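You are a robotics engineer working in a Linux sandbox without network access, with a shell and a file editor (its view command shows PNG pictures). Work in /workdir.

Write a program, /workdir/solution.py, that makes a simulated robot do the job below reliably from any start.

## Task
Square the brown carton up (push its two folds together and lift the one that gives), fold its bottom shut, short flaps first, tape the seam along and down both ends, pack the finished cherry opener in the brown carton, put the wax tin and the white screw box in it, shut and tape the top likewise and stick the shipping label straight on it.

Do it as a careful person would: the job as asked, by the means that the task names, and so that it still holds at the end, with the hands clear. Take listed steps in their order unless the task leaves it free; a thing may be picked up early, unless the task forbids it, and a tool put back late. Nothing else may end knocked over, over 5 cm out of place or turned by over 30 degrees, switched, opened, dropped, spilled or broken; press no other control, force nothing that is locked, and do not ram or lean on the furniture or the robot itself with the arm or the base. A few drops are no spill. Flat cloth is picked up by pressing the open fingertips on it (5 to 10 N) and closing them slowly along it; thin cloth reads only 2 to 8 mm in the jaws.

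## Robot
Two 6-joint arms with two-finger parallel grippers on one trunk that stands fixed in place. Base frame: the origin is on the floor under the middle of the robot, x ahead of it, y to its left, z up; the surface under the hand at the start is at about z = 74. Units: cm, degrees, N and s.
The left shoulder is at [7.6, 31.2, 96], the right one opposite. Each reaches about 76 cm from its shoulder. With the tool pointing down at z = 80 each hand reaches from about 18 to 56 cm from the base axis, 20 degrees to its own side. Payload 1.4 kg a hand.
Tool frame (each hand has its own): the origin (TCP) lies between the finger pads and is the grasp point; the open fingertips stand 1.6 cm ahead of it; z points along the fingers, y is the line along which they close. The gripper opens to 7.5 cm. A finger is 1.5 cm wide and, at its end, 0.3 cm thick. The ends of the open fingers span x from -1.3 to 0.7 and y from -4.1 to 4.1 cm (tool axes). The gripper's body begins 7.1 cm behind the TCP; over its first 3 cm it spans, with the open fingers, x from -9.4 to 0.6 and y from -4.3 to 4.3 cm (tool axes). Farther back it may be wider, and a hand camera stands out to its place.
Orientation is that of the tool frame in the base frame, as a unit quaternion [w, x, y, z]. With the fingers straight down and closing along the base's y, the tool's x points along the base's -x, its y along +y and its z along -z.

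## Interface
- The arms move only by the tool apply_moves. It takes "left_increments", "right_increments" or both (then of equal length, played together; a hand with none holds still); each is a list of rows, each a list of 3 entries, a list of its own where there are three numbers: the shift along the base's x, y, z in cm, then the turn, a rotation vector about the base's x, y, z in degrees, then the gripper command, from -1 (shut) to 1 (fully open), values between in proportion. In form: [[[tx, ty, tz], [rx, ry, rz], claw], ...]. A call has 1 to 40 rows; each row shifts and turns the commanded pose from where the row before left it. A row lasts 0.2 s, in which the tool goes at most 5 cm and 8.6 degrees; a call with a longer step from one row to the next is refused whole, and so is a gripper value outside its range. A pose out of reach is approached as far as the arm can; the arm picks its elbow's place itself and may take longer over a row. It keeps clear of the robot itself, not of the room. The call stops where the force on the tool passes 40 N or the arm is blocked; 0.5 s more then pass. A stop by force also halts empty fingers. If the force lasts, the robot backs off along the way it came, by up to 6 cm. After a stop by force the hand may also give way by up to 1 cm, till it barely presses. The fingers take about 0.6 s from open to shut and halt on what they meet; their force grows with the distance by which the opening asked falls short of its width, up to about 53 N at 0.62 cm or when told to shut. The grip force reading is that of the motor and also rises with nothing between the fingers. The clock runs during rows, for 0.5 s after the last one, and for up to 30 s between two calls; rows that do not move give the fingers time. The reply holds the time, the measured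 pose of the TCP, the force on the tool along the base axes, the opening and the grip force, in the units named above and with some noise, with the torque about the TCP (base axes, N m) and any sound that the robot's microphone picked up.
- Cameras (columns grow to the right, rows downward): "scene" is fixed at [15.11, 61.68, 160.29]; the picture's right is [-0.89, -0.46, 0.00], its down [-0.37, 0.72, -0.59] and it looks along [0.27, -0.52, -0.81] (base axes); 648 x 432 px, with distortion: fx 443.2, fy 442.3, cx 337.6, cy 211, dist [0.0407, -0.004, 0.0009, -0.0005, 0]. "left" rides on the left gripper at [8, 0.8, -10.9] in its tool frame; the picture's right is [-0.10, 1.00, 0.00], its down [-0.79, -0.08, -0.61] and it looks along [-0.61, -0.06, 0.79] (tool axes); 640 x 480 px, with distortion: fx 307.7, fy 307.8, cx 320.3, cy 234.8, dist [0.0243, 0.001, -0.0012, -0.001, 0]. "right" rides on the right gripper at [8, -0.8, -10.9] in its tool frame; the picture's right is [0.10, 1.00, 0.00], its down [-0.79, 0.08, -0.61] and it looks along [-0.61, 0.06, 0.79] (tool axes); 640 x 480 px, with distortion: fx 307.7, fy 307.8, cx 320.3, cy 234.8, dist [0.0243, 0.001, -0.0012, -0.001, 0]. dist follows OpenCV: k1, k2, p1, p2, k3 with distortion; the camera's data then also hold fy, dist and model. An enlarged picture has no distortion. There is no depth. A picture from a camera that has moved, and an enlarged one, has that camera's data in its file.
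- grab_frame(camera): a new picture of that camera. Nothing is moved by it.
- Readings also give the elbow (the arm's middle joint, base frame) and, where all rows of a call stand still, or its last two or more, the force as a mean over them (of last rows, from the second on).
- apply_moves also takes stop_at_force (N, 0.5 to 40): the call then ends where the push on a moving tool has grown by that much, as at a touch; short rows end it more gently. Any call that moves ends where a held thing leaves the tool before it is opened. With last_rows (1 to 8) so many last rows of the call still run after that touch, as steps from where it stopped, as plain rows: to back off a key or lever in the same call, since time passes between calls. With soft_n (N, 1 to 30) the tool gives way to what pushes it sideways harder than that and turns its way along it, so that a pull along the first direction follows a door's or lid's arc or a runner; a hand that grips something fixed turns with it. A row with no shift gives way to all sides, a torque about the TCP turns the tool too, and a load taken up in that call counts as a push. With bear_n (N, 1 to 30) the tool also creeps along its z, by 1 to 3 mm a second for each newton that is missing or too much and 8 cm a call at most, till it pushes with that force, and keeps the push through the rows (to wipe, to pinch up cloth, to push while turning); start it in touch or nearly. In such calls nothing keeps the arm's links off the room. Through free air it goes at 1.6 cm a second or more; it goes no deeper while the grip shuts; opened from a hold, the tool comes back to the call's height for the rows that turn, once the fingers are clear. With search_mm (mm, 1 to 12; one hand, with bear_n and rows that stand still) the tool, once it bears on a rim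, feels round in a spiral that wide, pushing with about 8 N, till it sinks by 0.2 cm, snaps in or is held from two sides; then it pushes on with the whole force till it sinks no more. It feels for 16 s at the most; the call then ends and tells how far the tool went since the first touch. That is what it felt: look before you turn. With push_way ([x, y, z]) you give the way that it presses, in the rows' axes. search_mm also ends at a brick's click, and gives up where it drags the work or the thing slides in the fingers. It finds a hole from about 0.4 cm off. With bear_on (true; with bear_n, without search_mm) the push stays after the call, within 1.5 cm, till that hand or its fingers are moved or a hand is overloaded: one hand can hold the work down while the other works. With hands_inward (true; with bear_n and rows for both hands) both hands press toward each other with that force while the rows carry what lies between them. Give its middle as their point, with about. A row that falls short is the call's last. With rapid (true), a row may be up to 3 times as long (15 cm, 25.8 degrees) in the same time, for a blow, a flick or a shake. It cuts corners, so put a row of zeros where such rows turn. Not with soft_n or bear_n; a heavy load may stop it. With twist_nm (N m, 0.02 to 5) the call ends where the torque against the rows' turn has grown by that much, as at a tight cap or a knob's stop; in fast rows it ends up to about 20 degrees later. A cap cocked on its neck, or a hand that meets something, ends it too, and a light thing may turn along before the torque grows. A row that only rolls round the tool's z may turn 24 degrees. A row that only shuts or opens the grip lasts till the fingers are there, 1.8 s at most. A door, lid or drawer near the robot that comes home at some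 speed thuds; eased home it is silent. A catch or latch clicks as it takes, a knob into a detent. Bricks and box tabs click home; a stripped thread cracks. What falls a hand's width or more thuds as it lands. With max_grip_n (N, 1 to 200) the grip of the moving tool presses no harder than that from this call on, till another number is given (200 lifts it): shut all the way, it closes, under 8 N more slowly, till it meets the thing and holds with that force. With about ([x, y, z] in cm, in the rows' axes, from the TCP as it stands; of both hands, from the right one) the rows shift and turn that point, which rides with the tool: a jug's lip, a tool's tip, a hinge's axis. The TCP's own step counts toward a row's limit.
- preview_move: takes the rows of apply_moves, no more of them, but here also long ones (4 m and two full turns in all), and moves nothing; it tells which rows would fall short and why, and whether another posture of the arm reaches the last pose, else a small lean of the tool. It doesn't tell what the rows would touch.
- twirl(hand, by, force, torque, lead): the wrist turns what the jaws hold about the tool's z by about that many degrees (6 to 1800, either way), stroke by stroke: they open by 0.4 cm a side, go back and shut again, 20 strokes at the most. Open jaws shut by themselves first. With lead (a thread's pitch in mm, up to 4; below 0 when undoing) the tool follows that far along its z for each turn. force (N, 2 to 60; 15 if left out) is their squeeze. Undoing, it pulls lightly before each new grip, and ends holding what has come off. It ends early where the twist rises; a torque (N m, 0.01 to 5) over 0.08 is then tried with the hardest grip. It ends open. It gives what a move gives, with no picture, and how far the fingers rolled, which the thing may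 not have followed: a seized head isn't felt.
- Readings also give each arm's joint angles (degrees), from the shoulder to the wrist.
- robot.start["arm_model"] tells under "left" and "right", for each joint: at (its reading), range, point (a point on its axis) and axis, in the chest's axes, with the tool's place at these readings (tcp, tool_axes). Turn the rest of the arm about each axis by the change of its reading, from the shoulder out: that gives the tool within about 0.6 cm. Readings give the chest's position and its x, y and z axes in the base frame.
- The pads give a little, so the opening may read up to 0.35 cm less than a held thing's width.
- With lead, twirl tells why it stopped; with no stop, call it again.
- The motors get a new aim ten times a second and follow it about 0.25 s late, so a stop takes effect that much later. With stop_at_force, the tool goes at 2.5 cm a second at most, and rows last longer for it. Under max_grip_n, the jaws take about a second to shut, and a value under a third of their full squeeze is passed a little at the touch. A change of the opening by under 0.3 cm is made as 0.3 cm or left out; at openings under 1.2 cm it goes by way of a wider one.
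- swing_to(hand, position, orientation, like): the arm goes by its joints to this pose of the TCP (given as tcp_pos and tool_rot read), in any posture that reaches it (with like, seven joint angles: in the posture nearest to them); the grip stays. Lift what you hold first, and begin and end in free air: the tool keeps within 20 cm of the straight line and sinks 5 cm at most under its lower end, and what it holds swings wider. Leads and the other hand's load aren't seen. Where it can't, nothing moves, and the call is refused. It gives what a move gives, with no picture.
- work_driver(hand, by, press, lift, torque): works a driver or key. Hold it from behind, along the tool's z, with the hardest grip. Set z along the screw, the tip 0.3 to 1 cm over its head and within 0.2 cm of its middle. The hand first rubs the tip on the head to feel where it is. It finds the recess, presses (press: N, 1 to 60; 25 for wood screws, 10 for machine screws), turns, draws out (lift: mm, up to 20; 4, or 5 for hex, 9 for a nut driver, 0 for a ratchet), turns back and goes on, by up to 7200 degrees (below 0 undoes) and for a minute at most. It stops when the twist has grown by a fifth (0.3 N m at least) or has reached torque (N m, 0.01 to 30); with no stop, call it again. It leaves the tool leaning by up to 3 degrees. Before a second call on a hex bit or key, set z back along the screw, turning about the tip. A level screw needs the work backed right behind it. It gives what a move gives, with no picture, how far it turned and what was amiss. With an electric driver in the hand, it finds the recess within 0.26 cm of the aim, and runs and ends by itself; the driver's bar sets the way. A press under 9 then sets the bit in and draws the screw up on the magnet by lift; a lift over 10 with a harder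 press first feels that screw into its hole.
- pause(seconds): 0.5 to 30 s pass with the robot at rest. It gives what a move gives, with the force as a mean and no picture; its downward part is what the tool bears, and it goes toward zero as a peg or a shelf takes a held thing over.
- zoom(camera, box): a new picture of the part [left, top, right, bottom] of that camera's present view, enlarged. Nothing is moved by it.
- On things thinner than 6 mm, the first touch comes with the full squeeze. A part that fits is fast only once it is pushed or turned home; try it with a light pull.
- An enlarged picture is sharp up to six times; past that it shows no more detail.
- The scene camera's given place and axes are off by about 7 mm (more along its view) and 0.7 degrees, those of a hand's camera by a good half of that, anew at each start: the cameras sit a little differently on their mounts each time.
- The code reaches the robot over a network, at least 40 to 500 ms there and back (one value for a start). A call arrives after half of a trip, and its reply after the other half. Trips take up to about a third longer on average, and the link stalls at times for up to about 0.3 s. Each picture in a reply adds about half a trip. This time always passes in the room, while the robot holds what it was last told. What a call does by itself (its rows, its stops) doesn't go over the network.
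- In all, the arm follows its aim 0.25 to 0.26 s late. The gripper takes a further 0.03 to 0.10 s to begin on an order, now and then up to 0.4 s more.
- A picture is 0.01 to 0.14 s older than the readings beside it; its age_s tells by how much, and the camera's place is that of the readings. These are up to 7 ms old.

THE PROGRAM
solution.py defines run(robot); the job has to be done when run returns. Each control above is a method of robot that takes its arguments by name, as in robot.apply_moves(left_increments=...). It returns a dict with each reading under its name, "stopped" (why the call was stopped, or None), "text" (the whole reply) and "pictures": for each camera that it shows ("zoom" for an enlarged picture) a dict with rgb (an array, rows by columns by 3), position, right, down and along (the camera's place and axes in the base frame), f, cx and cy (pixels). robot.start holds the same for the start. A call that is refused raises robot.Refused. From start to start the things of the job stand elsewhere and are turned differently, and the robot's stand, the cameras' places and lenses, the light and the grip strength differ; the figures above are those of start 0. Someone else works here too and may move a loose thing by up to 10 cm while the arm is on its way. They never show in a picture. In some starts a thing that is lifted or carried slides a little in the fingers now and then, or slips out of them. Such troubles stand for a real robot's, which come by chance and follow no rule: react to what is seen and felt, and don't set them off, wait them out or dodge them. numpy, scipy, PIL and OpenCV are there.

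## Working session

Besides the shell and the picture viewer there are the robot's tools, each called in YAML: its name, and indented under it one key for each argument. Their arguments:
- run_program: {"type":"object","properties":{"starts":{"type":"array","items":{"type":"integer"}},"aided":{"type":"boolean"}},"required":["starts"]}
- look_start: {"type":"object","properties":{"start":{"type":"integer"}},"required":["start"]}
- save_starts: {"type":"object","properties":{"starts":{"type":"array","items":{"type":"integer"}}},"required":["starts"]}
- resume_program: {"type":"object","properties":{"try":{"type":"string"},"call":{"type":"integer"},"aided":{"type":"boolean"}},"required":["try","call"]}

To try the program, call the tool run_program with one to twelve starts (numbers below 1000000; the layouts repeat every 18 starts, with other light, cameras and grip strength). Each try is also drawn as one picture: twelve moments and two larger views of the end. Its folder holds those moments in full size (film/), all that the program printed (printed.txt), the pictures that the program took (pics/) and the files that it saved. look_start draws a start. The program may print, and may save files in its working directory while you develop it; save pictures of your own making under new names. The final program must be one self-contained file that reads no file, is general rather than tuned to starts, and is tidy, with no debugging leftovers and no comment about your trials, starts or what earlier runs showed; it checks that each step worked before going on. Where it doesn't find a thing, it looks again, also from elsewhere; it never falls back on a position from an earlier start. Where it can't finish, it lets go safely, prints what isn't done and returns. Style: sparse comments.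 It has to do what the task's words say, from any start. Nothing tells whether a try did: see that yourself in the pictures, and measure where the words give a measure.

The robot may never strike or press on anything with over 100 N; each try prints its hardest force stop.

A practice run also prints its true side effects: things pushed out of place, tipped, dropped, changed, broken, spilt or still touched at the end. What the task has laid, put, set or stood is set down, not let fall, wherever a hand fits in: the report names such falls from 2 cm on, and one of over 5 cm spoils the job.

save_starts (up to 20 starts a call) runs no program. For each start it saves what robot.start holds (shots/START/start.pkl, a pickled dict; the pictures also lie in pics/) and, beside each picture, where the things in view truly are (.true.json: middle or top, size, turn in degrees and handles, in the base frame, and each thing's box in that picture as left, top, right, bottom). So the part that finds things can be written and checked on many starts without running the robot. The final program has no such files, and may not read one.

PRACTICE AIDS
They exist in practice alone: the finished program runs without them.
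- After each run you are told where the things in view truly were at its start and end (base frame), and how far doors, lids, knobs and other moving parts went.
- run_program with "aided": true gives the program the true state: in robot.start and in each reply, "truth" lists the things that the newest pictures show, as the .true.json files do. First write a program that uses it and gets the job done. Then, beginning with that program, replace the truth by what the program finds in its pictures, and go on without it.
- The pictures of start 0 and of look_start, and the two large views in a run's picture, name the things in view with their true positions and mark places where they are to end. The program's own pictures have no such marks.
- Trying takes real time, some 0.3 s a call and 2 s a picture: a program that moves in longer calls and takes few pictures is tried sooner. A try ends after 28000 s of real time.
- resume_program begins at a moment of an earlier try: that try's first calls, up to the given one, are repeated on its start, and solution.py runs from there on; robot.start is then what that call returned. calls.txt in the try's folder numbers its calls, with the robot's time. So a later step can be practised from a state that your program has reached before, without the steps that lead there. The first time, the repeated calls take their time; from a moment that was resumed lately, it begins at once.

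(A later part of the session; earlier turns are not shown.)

```bash
cd /workdir; cat src/50_eyes.py src/90_job.py
```

```text
# ---------------------------------------------------------------- looking

# Varied postures of the right arm that face the table; the left arm takes their mirror images.
SURVEY = np.array([(7, 2, 116, 60, 11, -50), (66, -11, 153, -4, -43, -75), (50, 32, 79, 60, -9, 6),
                   (64, 25, 88, 78, -21, 99), (-4, -20, 152, 37, 56, 46), (0, -38, 116, 79, 31, 26)])
UNSEEN = [block((0, 100), (-60, 60), (0, 84)), block((48, 100), (-36, 31), (0, 101)), block((27, 100), (35, 90), (0, 95)),
          block((52, 100), (38, 90), (0, 108)), block((-90, 100), (-90, -42.5), (0, 200))]


class Eyes(Motion):
    """Finds things with the hand cameras."""

    def __init__(self, robot):
        super().__init__(robot)
        for arm in self.arms:
            arm.camera = inv(arm.pose) @ View(robot.start["pictures"][arm.name]).pose
            arm.cast = np.zeros(2)
        self.place = {}

    def snap(self, arm):
        time.sleep(0.25)  # pictures are older than the readings, so let the arm come to rest
        view = View(self.robot.grab_frame(camera=arm.name)["pictures"][arm.name], arm.cast)
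        other = self.other(arm)
        view.arm, view.raw, view.opening, view.other = arm, arm.raw, arm.opening, (other.raw, other.opening)
        self.orient(view)
        return view

    def orient(self, view, show_load=False):
        """Place a view's camera and hide what the robot covers in it."""
        arm, other = view.arm, self.other(view.arm)
        hand = arm.tool(view.raw + arm.offset)
        view.pose = hand @ arm.camera
        raw, opening = view.other
        centres, radii = other.balls(raw + other.offset, opening)
        covers = np.arange(BARE_ARM if show_load else len(radii))
        if show_load and other.load:
            covers = covers[norm(centres[covers] - pos(view.pose), axis=1) < norm(pos(other.pose - view.pose)) + 2]
        view.hidden = view.rim | view.paint(placed(hand, hand_solids(view.opening)) + [PLATFORM], 4)
        view.hidden |= view.paint_balls(centres[covers], radii[covers])

    def find_fingertips(self, arm, views):
        """Set the camera's colour cast by the grey gripper, and its place by the two open fingertips."""
        arm.cast += np.median([[tone[420:, 250:390].mean() for tone in view.tones()[:2]] for view in views], 0)
        light = np.log(np.sort([view.rgb.max(2) for view in views], 0)[-3:].mean(0) + 6)
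        wedge = cv2.fillConvexPoly(np.zeros((31, 31)), np.array([(14, 13), (17, 13), (21, 30), (2, 30)]), 1)
        view, tips, rays = views[0], vec(0.35, [-4, 4], 1.6), []
        view.pose = arm.camera
        for tip, side in zip(view.project(tips), (1, -1)):
            near = tip + vec(*grid(np.arange(-60, 61), np.arange(-50, 51)))
            score = sample(cv2.filter2D(light, -1, (cv2.blur(wedge, (5, 5)) - wedge)[:, ::side]), near)
            rays.append(view.ray(np.average(near, 0, ramp(score / score.max(), 0.9, 1))))
        depths = np.linalg.lstsq(vec(-rays[0], rays[1]), tips[1] - tips[0], rcond=None)[0]
        arm.camera = at(*(tips - rays * depths[:, None]).mean(0) - pos(arm.camera)) @ arm.camera

    def calibrate(self, views):
        """Find the flat carton, and with it how each arm and camera truly stands."""
        for arm in self.arms:
            self.find_fingertips(arm, [view for view in views if view.arm is arm])
        for view in views:
            self.orient(view)
        flat, cameras = carton_solids(FLAT), [arm.camera for arm in self.arms]

        def model(x):
            for arm, camera, own in zip(self.arms, cameras, x[3:].reshape(2, -1)):
                arm.offset, arm.base, arm.camera = own[:6].copy(), at(*own[6:9]), turn(own[9:]) @ camera
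            for view in views:
                view.pose = view.arm.tool(view.raw + view.arm.offset) @ view.arm.camera
            return {brown: placed(on_table(x) @ at(z=LYING), flat)}

        place = search(views, brown, flat, TABLE, (5, 90), (-60, 50), np.arange(-44, 45, 4), count=1, cell=1.0)[0]
        spread = np.r_[4, 4, 5, np.tile([2] * 6 + [0.5] * 6, 2)]
        x, match = fit(views, model, np.r_[place, np.zeros(24)], spread, (48, 36, 24, 14, 8, 5, 4))
        if match < 0.6:
            raise Trouble("the flat carton was not found")
        for view in views:
            self.orient(view)
        return x[:3]

    def viewpoint(self, arm, points, span=(22, 34), way=EZ, cone=40, skip=()):
        """A hand pose whose camera sees some points, above the fingers, from about a given direction."""
        count, draw, points = 3000, self.random, np.atleast_2d(points)
        target = points.mean(0)
        out = unit(unit(way) + unit(draw.randn(count, 3)) * sincos(cone)[0] * draw.rand(count, 1) ** 0.4)
        eyes = target + out * draw.uniform(*span, (count, 1))
        facing = rz(np.degrees(np.arctan2(out[:, 1], out[:, 0]))) @ ry(180 + np.degrees(np.arccos(out[:, 2])))
        cameras = at(*eyes.T) @ facing @ rz(draw.uniform(0, 360, count)) @ rx(-19 if len(points) == 1 else -12)
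        poses = cameras @ inv(arm.camera)
        rating = self.rate(arm, poses, room=4)
        sight = target + (eyes - target)[:, None] * np.linspace(0.2, 1, 12)[:, None]
        for solid in [PLATFORM] + [s for name, solids in self.room.items() if name not in skip for s in solids]:
            rating[distance(sight, solid).min(1) < 1.5] *= 0.3
        x, y, z = apply(inv(cameras), points).T
        framed = ((np.abs(x) < 0.95 * z) & (np.abs(y + 0.23 * z) < 0.47 * z)).mean(0)
        merit = rating + 2 * out @ unit(way) + 4 * framed - norm(arm.solve(poses)[0] - arm.q, axis=1) / 400
        if rating.max() < 0.15:
            raise Trouble(f"the {arm.name} camera cannot be brought there")
        return poses[np.argmax(merit - 9 * (rating < 0.15))]

    def look(self, arm, target, *where, **how):
        self.travel(arm, self.viewpoint(arm, target, *where, **how))
        arm.idle = not arm.load
        return self.snap(arm)

    def note(self, name, pose):
        self.place[name] = pose
        self.room[name] = placed(pose, KINDS[name].bulk)

    def middle(self, name):
        return apply(self.place.get(name, self.place["table"]), corners(KINDS[name].bulk).mean(0))

    def against_table(self, view):
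        """A view without the walls, the floor and the leaflet, which are all pale."""
        view, top = copy(view), looks("table", self.place["table"])[green]
        view.hidden = view.hidden | ~view.paint(top) | view.paint(self.room.get("leaflet", []))
        return view

    def locate(self, name, views, middle, reach, least=0.5):
        """Note where a thing lies within a region of the table; False if the views do not show it there."""
        kind, known, lost = KINDS[name], self.place.get(name), name in self.place and name not in self.room
        colour, solids = next(iter(kind.looks.items()))
        colour, solids, height = kind.mark or (colour, solids, corners(solids)[:, 2].max())
        lays, under = rz([0, 60, 120] if name == "box" else [0]), [name, "top", "table", "feeder", "unseen"]
        spreads = [(2, 2, 0, 0, 0, 10 if len(kind.yaws) > 1 else 0.5)]
        if name == "gun" and known is not None and (lost or known[2, 2] < 0.9999):  # it fell, perhaps across something
            solids, lays, under, spreads = [HANDLE], GUN_LAYS, [name, "top", "opener", "tin"], spreads + [(2, 2, 3, 8, 8, 10)]
        taken = [solid for other, parts in self.room.items() if other not in under for solid in parts]
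        plain = [self.against_table(view) for view in views] if name in ("label", "box") else views
        places = search(plain, colour, solids, TABLE + height, *vec(middle[:2] - reach, middle[:2] + reach), kind.yaws, taken)
        guesses, best = [on_table(place) @ lay for place in places for lay in lays], 0
        if name in self.room:
            guesses = [known] + [guess for guess in guesses if name != "gun" or norm(rotvec(guess @ inv(known))) < 70]
        for doubt, spread in zip((0, 0.04), spreads):
            for guess in guesses:
                centre = apply(guess, corners(kind.bulk).mean(0))

                def pose(x):
                    return at(*centre + x[:3]) @ turn(x[3:]) @ at(*-centre) @ guess

                x, match = fit(views, lambda x: looks(name, pose(x)), np.zeros(6), spread, (18, 12, 8, 5, 4))
                in_sight = np.any([view.sees(apply(pose(x), corners(kind.bulk))) for view in views], 0).mean()
                match = match * (ramp(in_sight, 0.2, 0.55) if lost else 1) - doubt
                merit = match + 0.3 * in_sight + 0.07 * (guess is known)
                if match > least and merit > best + 0.03:
                    best = merit
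                    self.note(name, pose(x))
        return best > 0

    def find(self, name, arm):
        """Look at a thing's last place, then ever farther round."""
        last, views = self.middle(name), []
        spots = pos(self.place["table"]) + vec(*grid([-14, 16], [-34, 0, 34]), 2)
        for k, target in enumerate([last] * 2 + sorted(spots, key=lambda p: norm(p - last))):
            eye = arm if abs(target[1]) < 15 else self.arms[int(target[1] < 0)]
            with suppress(Trouble):
                views.append(self.look(eye, target, (22, 34) if k == 0 else (32, 48), EZ - 0.2 * k % 0.6 * EX, 50, (name, "feeder")))
                if (k or name in self.room) and self.locate(name, views[-2:], target, 30):
                    return self.place[name]
        raise Trouble(f"the {name} was not found")

    def find_table(self, views):
        """Things cover most of the table, so start from how far its colour extends."""
        points = vec(*np.meshgrid(np.arange(5, 100, 0.5), np.arange(-70, 70, 0.5)), TABLE)
        share, count = shown(views, green, points)
        (_, right), (far, left) = np.percentile(points[share * count > 1.5, :2], (0.5, 99.5), axis=0)
        place, match = fit(views, lambda x: {green: placed(on_table(x), KINDS["table"].looks[green])},
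                           (far - TABLE_HALF[0], (left + right) / 2, 0), (4, 2, 2), (30, 18, 12, 8, 5))
        if match < 0.15:
            raise Trouble("the table's edges were not found")
        self.note("table", on_table(place))

    def survey(self):
        self.room, views = {"unseen": UNSEEN, "top": [TABLE_TOP]}, []
        for arm in self.arms:
            self.rest(arm)
        for arm in self.arms:
            for q in SURVEY * vec(-arm.side, 1, 1, 1, -arm.side, -arm.side):
                self.travel(arm, arm.tool(q))
                views.append(self.snap(arm))
            for x in (36, 64):
                views.append(self.look(arm, vec(x, 35 * arm.side - 4, TABLE), (36, 50), cone=50, skip=("unseen",)))
            self.rest(arm)
        carton = self.calibrate(views)
        self.room["carton"] = placed(on_table(carton) @ at(z=LYING), carton_solids(FLAT))
        self.find_table(views)
        found = {name: self.locate(name, views, pos(self.place["table"]), TABLE_HALF + 1, 0.45) for name in list(KINDS)[1:]}
        if found["leaflet"]:
            del self.room["unseen"]
        for name in found:
            if not found[name]:
                self.find(name, self.left)
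        self.room.pop("unseen", None)
        self.room["feeder"] = placed(self.place["label"], [FEEDER])
        return carton




# ---------------------------------------------------------------- the job

ATTEMPTS = 8


class Job(Labelling):
    @property
    def troubles(self):
        return Trouble, self.robot.Refused, ValueError, IndexError, cv2.error  # the last three: a picture showed nothing to fit

    def steps(self):
        return [("look round", self.look_round), ("square the carton up", self.square_up),
                ("turn its bottom up", lambda: self.turn_carton(1)),
                ("fold the bottom's short flaps", self.fold_short_flaps),
                ("fold the bottom's long flaps", self.fold_long_flaps),
                ("tape the bottom", self.tape_seam), ("turn the carton upright", self.turn_upright),
                ("pack the opener", lambda: self.pack("opener")), ("put the tin in", lambda: self.pack("tin")),
                ("put the screw box in", lambda: self.pack("box")),
                ("fold the top's short flaps", self.fold_short_flaps),
                ("fold the top's long flaps", self.fold_long_flaps),
                ("tape the top", self.tape_seam), ("stick the label on", self.stick_label),
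                ("put the tape gun back", self.tidy_gun)]

    def work(self):
        steps = self.steps()
        for k, (_, step) in enumerate(steps):
            try:
                self.attempt(step)
            except self.troubles as trouble:
                print(f"Stopped: {trouble}. Not done: " + "; ".join(name for name, _ in steps[k:]) + ".")
                break
        self.clear_hands()

    def clear_hands(self):
        """Set down whatever is still held and draw both arms away."""
        if any(arm.load and arm.load.name == "gun" for arm in self.arms):
            with suppress(*self.troubles):
                self.bring_gun(ON_TABLE)
        for arm in self.arms:
            if arm.load:
                name, (x, y, spin) = arm.load.name, grid(*[np.arange(-18, 19, 3)] * 2, np.arange(-180, 180, 30))
                middle, lays = at(*self.middle(name)), np.array(GUN_LAYS[::2] if name == "gun" else [HERE])
                places = at(x, y) @ middle @ rz(spin) @ inv(middle) @ self.place[name] @ lays[:, None]
                with suppress(*self.troubles):
                    self.put(arm, places.reshape(-1, 4, 4), np.tile(norm(vec(x, y, spin / 6), axis=1) / 30, len(lays)))
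        for arm in self.arms * 2:
            with suppress(*self.troubles):
                self.rest(arm)

    def attempt(self, step):
        for failures in range(ATTEMPTS):
            self.failures = failures
            try:
                return step()
            except self.troubles as trouble:
                self.back_off(trouble)
                if failures == ATTEMPTS - 1:
                    raise

    def back_off(self, trouble):
        """Stop pushing, free the empty hands, and draw each back where it is most in the clear."""
        for arm in self.arms:
            arm.relax()
            if self.has_lost(arm) or arm.load and isinstance(trouble, Slipped) and arm.opening < 0.5:
                self.lose(arm)
            if not arm.load:
                arm.width = min(arm.opening + 2, OPEN)
        with suppress(*self.troubles):
            self.move(*[arm.way(arm.goal) for arm in self.arms], step=0.5)
        for arm in self.arms:
            ways = at(*(unit(self.random.randn(200, 1, 3) + EZ) * np.c_[[1, 2.5, 4]]).transpose(2, 0, 1)) @ arm.pose
            with suppress(*self.troubles):
                if self.rate(arm, arm.pose[None])[0] < 0.5:
                    self.move(arm.way(ways[self.rate(arm, ways, 4).sum(1).argmax()]), step=1)
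                self.anchor(arm, arm.command(arm.q, 0 * EZ))


def run(robot):
    Job(robot).work()
```

```bash
cd /workdir; cat src/60_carton.py
```

```text
# ---------------------------------------------------------------- the carton

WORK_SPOT = vec(37, 0)
RISE = {1: HIGH / 2 + FLAP, 0: LYING, -1: HIGH / 2 + BOARD}  # by quarter turns: bottom up, lying, upright
SHEAR, FLAPS, LONG_FLAPS, SHORT_FLAPS = 3, [4, 5, 6, 7], [4, 6], [5, 7]
FORK = 2.0  # with one fingertip on the table, this opening sets the other level with the raised fold


def lean(arm, pitch, inward, camera=1):
    """A hand set by its fingertips, leaning in from its own side, the camera outside (1) or inside (-1)."""
    return ry(pitch) @ rz(-arm.side * inward) @ ry(90) @ rz(90 * arm.side * camera) @ BY_TIP


def lower_fold(shear, x):
    return at(x, (LONG + WIDE * sincos(shear)[1]) / 2)


def edge_points(solids):
    ends = np.vstack([corners([solid])[solid.edges] for solid in solids])
    points = np.linspace(ends[:, 0], ends[:, 1], 7).reshape(-1, 3)
    return points[np.unique(np.round(points / 1.5), axis=0, return_index=True)[1]]


class Carton(Eyes):
    """Shapes and turns the carton. Its state: x, y, yaw, shear, and the four flaps of the end in work."""

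    def __init__(self, robot):
        super().__init__(robot)
        self.state, self.turns, self.sealed, self.packed, self.doubted = None, 0, False, {}, None

    def look_round(self):
        self.state = np.r_[self.survey(), FLAT, np.zeros(4)]

    def shape(self, shear, flaps):
        return carton_solids(shear, *(([90] * 4, flaps) if self.sealed else (flaps, [0] * 4)))

    def standing(self, state, turns):
        return placed(on_table(state) @ at(z=RISE[turns]) @ ry(90 * turns), self.shape(state[SHEAR], state[FLAPS]))

    def note_carton(self, part=slice(0), value=0):
        self.state[part] = value
        self.room["carton"] = self.standing(self.state, self.turns)
        for name, pose in self.packed.items():
            self.room["carton"] += placed(on_table(self.state) @ pose, KINDS[name].bulk)

    @property
    def mouth(self):
        """The middle of the upper end, at the long flaps' hinges."""
        return on_table(self.state) @ at(z=RISE[self.turns] + HIGH / 2)

    def long_flap(self, side):
        return 5 + side * self.turns

    def flap_angle(self, views, solids, flap, expected):
        """The angle at which a flap's rim lies best on the edges of brown patches."""
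        own, end, length = solids[3 * (flap - 4) + 1 + self.sealed], 2 * self.sealed - 1, (LONG, WIDE)[flap % 2]
        rim = np.vstack([vec(FLAP, np.linspace(0.8, length - 0.8, 20)), vec(*grid(np.linspace(3, 7.6, 6), (0.15, length - 0.15)))])
        angles = np.arange(-6, 103, 3)
        rim, face = (apply(own.frame @ ry(end * (expected - angles)), vec(end * p[:, 0], p[:, 1], 0))
                     for p in (rim, np.clip(rim, 0.8, (FLAP - 0.7, length - 0.8))))
        total, count = 0, 0
        for view in views:
            uv, eye = view.project(rim), pos(view.pose)
            seen = view.sees(rim) & (norm(rim - eye, axis=2) > 15)
            seen &= ~np.any([behind(rim, eye, solid) for solid in solids if solid is not own], 0)
            total += (seen * sample(view.edges(), uv) * sample(brown(*view.tones()), view.project(face))).sum(1)
            count += seen.sum(1)
        shut = 0.6 * (angles == 90) * (expected > 75)  # a shut flap shows hardly any rim
        score = np.maximum(total / np.maximum(count, 12), shut) + 0.1 * ramp(np.abs(angles - expected), 16, 8)
        weight = ramp(score - score.max(), -0.15, 0) * (np.abs(angles - angles[score.argmax()]) < 10)
        return weight @ angles / weight.sum()

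    def fit_carton(self, views, state, turns, flaps=(), shear=2, reaches=(36, 24, 14, 8, 5, 4)):
        """The state that fits the views best, and the match. Each camera may wobble a little."""
        cameras = [view.pose for view in views]
        inside = [block((-7.5, 7.5), (-14, 14), (1, HIGH))] if turns else []

        def model(x):
            for view, camera, wobble in zip(views, cameras, x[8:].reshape(-1, 3)):
                view.pose = camera @ at(z=-30) @ turn(wobble) @ at(z=30)
            return {brown: self.standing(x, turns) + placed(on_table(x), inside)}

        wobbles = np.tile((0.25, 0.25, 0.4), len(views))
        spread = np.r_[3, 3, 8, shear, np.ones(4), wobbles]
        x, match = fit(views, model, np.r_[state, 0 * wobbles], spread, reaches)
        if len(flaps):
            x[flaps] = [self.flap_angle(views, model(x)[brown], flap, x[flap]) for flap in flaps]
            x, match = fit(views, model, np.r_[x[:8], 0 * wobbles], spread, reaches[1:])
        model(np.r_[state, 0 * wobbles])
        return x[:8], match

    def see_carton(self, flaps=(), shears=(), tipped=False, glances=()):
        """Measure the carton and the flaps named, and return the views. It may have other shears, or have tipped."""
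        eyes = [arm for arm in self.arms if not arm.load] * 2
        sides = [turns for turns in RISE if tipped and turns != self.turns and (self.sealed or turns >= 0)]
        guesses = [(np.r_[self.state[:3] + shift, shear, self.state[FLAPS]], turns)
                   for shift in sorted(vec(*grid([0, -8, 8], [0, -8, 8], [0, -30, 30])), key=norm)
                   for turns in (self.turns, *sides) for shear in (self.state[SHEAR], *shears)]
        for span, count, least in (((32, 46), len(guesses) // 3, 0.72), ((40, 55), len(guesses), 0.58)):
            views = [self.look(arm, corners(self.room["carton"]), span, vec(x, 0.6 * arm.side, 0.9), 30, ("carton",))
                     for arm, x in zip(eyes, (0, -0.45))] + list(glances)
            best = (0,)
            for k, (state, turns) in enumerate(guesses[:count]):
                if best[0] < 0.75:
                    state, match = self.fit_carton(views, state, turns, flaps, 15 if shears else 1 if self.sealed else 4)
                    best = max(best, (match - 0.05 * (turns != self.turns) - 0.02 * (k > 0), state, turns), key=lambda b: b[0])
            if best[0] > least:
                _, self.state, self.turns = best
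                self.note_carton()
                return views
        raise Trouble("the carton was not found")

    def confirm_carton(self):
        """A last glance from where the hands hover. A doubt that a full look has laid to rest is not raised again."""
        views = [self.snap(arm) for arm in self.arms if not arm.load]
        state, match = self.fit_carton(views, self.state, self.turns, reaches=(30, 16, 10, 7))
        doubted, self.doubted = self.doubted, None
        if (match < 0.4 or norm(state[:2] - self.state[:2]) > 2.3) and (doubted is None or norm(doubted - self.state[:2]) > 1):
            self.doubted = self.state[:2].copy()
            raise Trouble("the carton is not where it was")

    def gap(self, points, skip=("carton",)):
        """The least gap between each stack of points and what stands on or over the table."""
        solids = [PLATFORM] + [s for name, parts in self.room.items() if name not in ("top", *skip) for s in parts]
        return np.min([distance(points, solid).min(-1) for solid in solids], 0)

    def footing(self, spots):
        """By how much the standing carton would keep within the table's near edge at each spot."""
        return apply(inv(self.place["table"]), spots)[..., 0] + TABLE_HALF[0] - LYING

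    def fold_pose(self, arm, frame, shear, gap=0, fork=FORK):
        """The left fingertips on the lower fold, which is the frame's origin; the right ones on the fold that rises."""
        if arm is self.left:
            slant = np.interp(shear, (20, 95, 120), (22, 35, 58))
            return frame @ at(0, 0.3 + gap, 0.15 + 0.7 * ramp(shear, 25, 50)) @ rx(-slant) @ DOWN @ BY_TIP
        s, c = sincos(shear)
        fold = frame @ at(0, -LONG - WIDE * c - gap, BOARD + WIDE * s - (0 if fork else 0.7))
        return fold @ rx(np.interp(shear, (12, 110), (21, 50)) if fork else 5) @ DOWN @ BY_TIP @ at(y=-fork / 2 - 0.3)

    def rate_folds(self, frames, shears, fork=FORK):
        return np.min([self.rate(arm, self.fold_pose(arm, frames[:, None], vec(*shears), 0.9, fork), 1.5,
                                 skip=("carton", "arms", "top"), width=width) for arm, width in zip(self.arms, (0, fork))], (0, 2))

    def along_folds(self, spots, shears, fork=FORK):
        """How well the hands can work the folds at each spot, and where along them; near their ends a finger may slip off."""
        xs = vec(-5, -4, -2.5, 0, 2.5, 4, 5)
        merits = np.array([self.rate_folds(spots @ lower_fold(shears[0], x), shears, fork) - 0.3 * (x / 5) ** 4 for x in xs])
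        return merits.max(0), xs[merits.argmax(0)]

    def pinch(self, frames, shear, force, press=0, gap=0):
        s, c = sincos(shear)
        push = unit(vec(0, LONG + WIDE * c, -WIDE * s)) * vec(force)
        self.move(self.left.way(self.fold_pose(self.left, frames, shear, gap), vec(0, -push[..., 1], -press)),
                  self.right.way(self.fold_pose(self.right, frames, shear, gap, self.right.width),
                                 push - vec(0, 0, press * ramp(shear, 10, 4))), step=0.8)

    def take_folds(self, shear, fork, x):
        """Set the fingertips against both folds; returns the lower fold's frame."""
        frame = on_table(self.state) @ lower_fold(shear, x)
        for arm, width in zip(self.arms, (0, fork)):
            self.travel(arm, at(z=7) @ self.fold_pose(arm, frame, shear, 0.9, fork), width)
        self.confirm_carton()
        self.pinch(frame, shear, 0, 3, 0.9)
        if max((arm.pose - arm.goal)[2, 3] for arm in self.arms) > 0.9:
            raise Trouble("a fingertip came down on something")
        self.pinch(frame @ at(y=0.9), shear, vec(0, 7), 3)
        return frame @ at(y=0.9)

    def leave_folds(self, frame, shear, x):
        self.note_carton(slice(4), (*pos(frame @ inv(lower_fold(shear, x)))[:2], yaw(frame), shear))
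        self.move(*[arm.way(at(0, arm.side, [1, 3]) @ arm.goal) for arm in self.arms])

    def square_up(self):
        shears = FLAT, 30, 60, 88
        self.see_carton(shears=shears)
        if self.state[SHEAR] < 7:
            self.slide_flat()
        if self.state[SHEAR] < 81:
            self.bend_walls(FLAT if self.state[SHEAR] < 7 else self.state[SHEAR])
            self.see_carton(shears=shears)
        if self.state[SHEAR] < 81:
            raise Trouble("the carton is not square")

    def slide_flat(self):
        """Bring the flat carton to where there is room to raise it."""
        spots = on_table(np.c_[self.state[:3], grid(np.arange(29, 44), self.state[1] + np.arange(-10, 11), np.arange(-8, 9, 4))])
        x = self.along_folds(spots[:1], [FLAT], 0)[1][0]
        sweep = edge_points(sum((placed(at(0, y, LYING), carton_solids(shear)) for y, shear in ((0, FLAT), (-4, FLAT), (WIDE / 2, 90))), []))
        merit = np.min([self.along_folds(spots, (FLAT, 30, 60))[0], self.rate_folds(spots @ lower_fold(FLAT, x), [FLAT], 0) + 0.3,
                        self.gap(apply(spots, sweep)) / 2, self.footing(pos(spots))], 0)
        k = np.argmax(merit - (norm(pos(spots)[:, :2] - (WORK_SPOT[0], self.state[1]), axis=1) + np.abs(yaw(spots))) / 50)
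        if merit[0] < merit[k] - 0.2:
            first, last = self.take_folds(FLAT, 0, x), spots[k] @ lower_fold(FLAT, x)
            self.pinch(at(z=[0.7, 0.7, 0, 0]) @ [first, last, last, last], FLAT, vec(7, 7, 7, 0))
            self.leave_folds(last, FLAT, x)
            self.see_carton(shears=[30])

    def bend_walls(self, shear):
        """Push the two folds together, lift the one that gives, and bend the walls past square, since they spring back."""
        x = self.along_folds(on_table(self.state)[None], (shear, 30, 60))[1][0]
        frame = self.take_folds(shear, FORK, x)
        squeeze = (10, 20, 35, 60, 130), (20, 14, 9, 7, 5)
        angles = np.linspace(shear, max(shear, 45), 14)
        self.pinch(frame, angles, np.interp(angles, *squeeze), 2 * ramp(angles, 35, 15))
        if not -4.5 < norm(pos(self.left.pose - self.right.pose)) - norm(pos(self.left.goal - self.right.goal)) < 2.2:
            self.pinch(frame, angles[::-1], 6)
            raise Trouble("the folds did not give")

        shifts = np.arange(-14.0, 1)
        merit = np.minimum(self.rate_folds(at(y=shifts) @ frame, [130]), self.rate_folds(at(0, shifts, 3) @ frame, [86]))
        shift = shifts[np.argmax(merit - np.abs(frame[1, 3] - LONG / 2 + shifts - WORK_SPOT[1]) / 25)]
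        angles = np.linspace(angles[-1], 127, 20)
        frames = at(y=shift * ramp(angles, angles[0], 108)) @ frame
        self.pinch(frames, angles, np.interp(angles, *squeeze))
        self.pause(7)
        self.pinch(frames[-1], vec(116, 106, 96, 86), vec(4, 3, 2, 0))
        self.leave_folds(frames[-1], 88, x)

    def best_spot(self, near, turns):
        """The nearest spot that leaves room round the square carton."""
        shifts = vec(*grid(np.arange(-8, 9, 0.5), np.arange(-4, 5)), 0)
        spots, points = vec(*near[:2], 0) + shifts, edge_points(self.standing(np.r_[0, 0, 0, 90, self.state[FLAPS]], turns))
        room = np.minimum(self.gap(points + spots[:, None]), 2 * self.footing(spots))
        return spots[np.argmax(np.minimum(room, 3) - 0.1 * norm(shifts, axis=1))]

    def centre_carton(self, within=2.5):
        self.slide_carton(self.best_spot(WORK_SPOT, self.turns), within)

    def slide_carton(self, spot, within):
        if norm(spot[:2] - self.state[:2]) > within or abs(self.state[2]) > 2.5 * within:
            self.carry(spot, self.turns)

    def turning_spots(self, near, turns):
        """Where the next quarter turn is best begun and ended."""
        best = (-9,)
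        for spot in [near] + sorted(vec(*grid([34, 37, 40], [-6, -3, 0, 3])), key=lambda p: norm(p - WORK_SPOT)):
            if best[0] < 0.55:
                ends = self.best_spot(spot, self.turns), self.best_spot(spot, turns)
                best = max(best, (self.plan_carry(*ends, turns)[0], ends), key=lambda b: b[0])
        return best[1]

    def turn_carton(self, turns):
        self.see_carton(tipped=True)
        while self.turns != turns:
            wanted = self.turns + np.sign(turns - self.turns)
            start, end = self.turning_spots(self.state, wanted)
            if self.plan_carry(self.state[:3], end, wanted)[0] < 0.4:
                self.slide_carton(start, 1)
            self.carry(end, wanted)
            if self.turns != wanted:
                raise Trouble("the carton did not turn over")

    def turn_upright(self):
        self.sealed = True
        self.note_carton(FLAPS, 0)
        self.turn_carton(-1)

    def plan_carry(self, start, end, turns):
        """How well both open hands can take the carton from spot to spot with at most a quarter turn, and their ways."""
        turning = turns - self.turns
        shares = vec(0, 0, 0.25, 0.5, 0.75, 1, 1)
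        tilts, points = ry(90 * (self.turns + turning * shares)), edge_points(self.shape(90, self.state[FLAPS]))
        lift = vec(0, 2, 2, 2, 2, 2, 0) * abs(turning)
        path = on_table((start + np.outer(shares, end - start)).T) @ at(z=lift - apply(tilts, points)[..., 2].min(1)) @ tilts
        shifts = np.arange(-6, 6.1, 0.5)[:, None]
        gaps = np.minimum(self.gap(apply(at(shifts * (lift > 0)) @ path, points)), 2.5)
        shifts = shifts[(gaps - 0.1 * np.abs(shifts)).argmax(0), 0]
        path = at(shifts) @ path @ inv(tilts[3]) @ at(z=2.5 if turning else 1)

        path = path[[0, 0, 0, 1, 2, 3, 4, 5, 6, 6, 6]]
        apart, squeeze = np.r_[2, np.zeros(9), 2], np.r_[0, 0, np.ones(7), 0, 0]
        pitch, inward, camera = grid(np.arange(50, 101, 5), (50, 56, 63, 72), (-1, 1))
        rating, ways = gaps.max(0).min() / 1.5, []
        for arm in self.arms:
            options = path @ at(y=arm.side * (LONG / 2 + 0.6 + apart)) @ lean(arm, pitch, inward + 2 * camera, camera)[:, None]
            push = squeeze[:, None] * (0.7 * EZ - 8 * arm.side * path[:, :3, 1])
            own, k = self.best(arm, options, push=push, skip=("carton", "arms"), width=OPEN)
            rating, ways = min(rating, own), ways + [(arm, options[k], push)]
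        return rating, ways

    def carry(self, spot, turns):
        rating, ways = self.plan_carry(self.state[:3], spot, turns)
        if rating < -0.1 - self.daring:
            raise Trouble("there is no room to take hold of the carton")
        for arm, poses, _ in ways:
            self.travel(arm, poses[0], OPEN)
        self.confirm_carton()
        self.settle(*self.arms, within=0.3)
        self.move(*[arm.way(poses, push) for arm, poses, push in ways], step=1.0, spin=4)
        self.turns, tipped = turns, turns != self.turns
        self.note_carton(slice(3), spot)
        self.see_carton(tipped=tipped)

    def fold_short_flaps(self):
        """Both at once, and far past level, since they spring back."""
        self.see_carton(SHORT_FLAPS)
        self.centre_carton()
        angles = np.r_[-15:165:10, 166]
        s, c = sincos(angles)
        ways = []
        for arm in self.arms:
            tips = at(0, arm.side * (LONG / 2 - 6 * s + 0.5 * c), 6 * c + 0.5 * s - 0.3)
            ways.append(self.mouth @ tips @ lean(arm, 85, np.interp(angles, (0, 60, 100, 135, 180), (50, 40, 30, 15, -3))))
            self.travel(arm, ways[-1][0], 0)
        self.confirm_carton()
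        self.move(*[arm.way(way, along(self.mouth, vec(0, -2 * arm.side * c, -2 * s))) for arm, way in zip(self.arms, ways)], step=1.3)
        self.pause(6)
        self.move(*[arm.way(way[angles > 30][::-1]) for arm, way in zip(self.arms, ways)])
        self.note_carton(SHORT_FLAPS, 92)
        self.move(*[arm.way(at(0, 4 * arm.side, 2) @ arm.goal) for arm in self.arms])
        self.see_carton(SHORT_FLAPS)
        if self.state[SHORT_FLAPS].min() < 82:
            raise Trouble("a short flap stands up")

    def fold_long_flaps(self):
        self.see_carton(LONG_FLAPS)
        for side in (1, -1):
            flap = self.long_flap(side)
            if self.state[flap] < 42:
                self.centre_carton()
                self.crease(side, max(self.state[flap], 0))
                self.see_carton([flap])
            if self.state[flap] < 42:
                raise Trouble("a long flap stands up")

    def crease(self, side, angle):
        """Fold the near (-1) or far (1) long flap with one hand, while the other props the opposite wall."""
        (arm, prop), hinge = self.arms[::-side], self.mouth @ at(side * LYING)

        def on_flap(angle, gap=0.3):
            (s, c), radius = sincos(angle), np.interp(angle, (45, 90), (6.4, 5.2))
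            return hinge @ at(side * (gap * c - radius * s), 0, radius * c + gap * s), along(hinge, vec(-side * c, 0, -s))

        tips, normals = on_flap(np.r_[angle, np.linspace(angle, 90, 7), 90], np.r_[4.3, [0.3] * 7, 7])
        overhang, slant = grid(np.arange(0, 41, 5), np.arange(25, 46, 5))
        hands, push = lean(arm, 90 - side * overhang, slant), normals * np.c_[[0, 6, *[10] * 6, 0]]
        merits = merit_of(self.rate(arm, tips @ hands[:, None], push=push, skip=("carton", "arms"), width=0).min(1))
        merits, best = merits - np.abs(overhang - 30) / 40 - np.abs(slant - 35) / 60, -np.inf
        for k in np.argsort(-merits)[:16]:
            if merits[k] > best:
                merit, poses = self.prop_poses(prop, -side, push * (-1, -1, 0), arm.aimed_balls(tips @ hands[k], push))
                if merits[k] + min(merit, 0) > best:
                    best, hand, hold = merits[k] + min(merit, 0), hands[k], poses
        self.travel(prop, hold[0], 0)
        self.travel(arm, tips[0] @ hand, 0)
        self.confirm_carton()
        self.settle(*self.arms, within=0.3)

        def press(angle, force):
            tip, normal = on_flap(angle)
            self.move(arm.way(tip @ hand, force * normal), prop.way(hold[1], force * normal * (-1, -1, 0)), step=0.9)
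            x, _, z = apply(inv(hinge) @ arm.pose, TIP)
            return np.degrees(np.arctan2(-side * x, z)) + 3

        force, angle = 6, press(angle, 2.5)
        for _ in range(24):  # the crease gives all at once, so push no harder than it takes to keep it going
            last, angle = angle, press(min(angle + 12, 90), force)
            force = min(force + min(0.08 * (10 - angle + last), 0.7), 13)
            if angle > 75:
                press(90, 9)
                self.pause(10)
                break
        self.move(arm.way(on_flap(min(angle, 90), 7)[0] @ hand), prop.way(hold[0]))
        self.note_carton(self.long_flap(side), 0.62 * min(angle, 84))

    def prop_poses(self, arm, side, push, balls):
        """The best poses before and on the near or far wall, clear of the other arm's balls at each push, and their merit."""
        pitch, slant, roll = grid(np.arange(30, 111, 5), np.arange(15, 76, 5), np.arange(0, 181, 15))
        spots = self.mouth @ at(side * (LYING + vec(2.5, 0.5)), 0, -1.5)
        options = spots @ (lean(arm, pitch, slant) @ at(*TIP) @ rz(-arm.side * roll) @ BY_TIP)[:, None]
        merit = merit_of(self.rate(arm, options, 1, -8 * side * EX, skip=("arms",), width=0, touch=("carton",)).min(1))
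        fair = merit > merit.max() - 3
        merit = merit[fair] - np.maximum(0.5 - ball_gap(*arm.aimed_balls(options[fair, 1:], push), *balls).min(1), 0)
        return merit.max(), options[fair][merit.argmax()]
```

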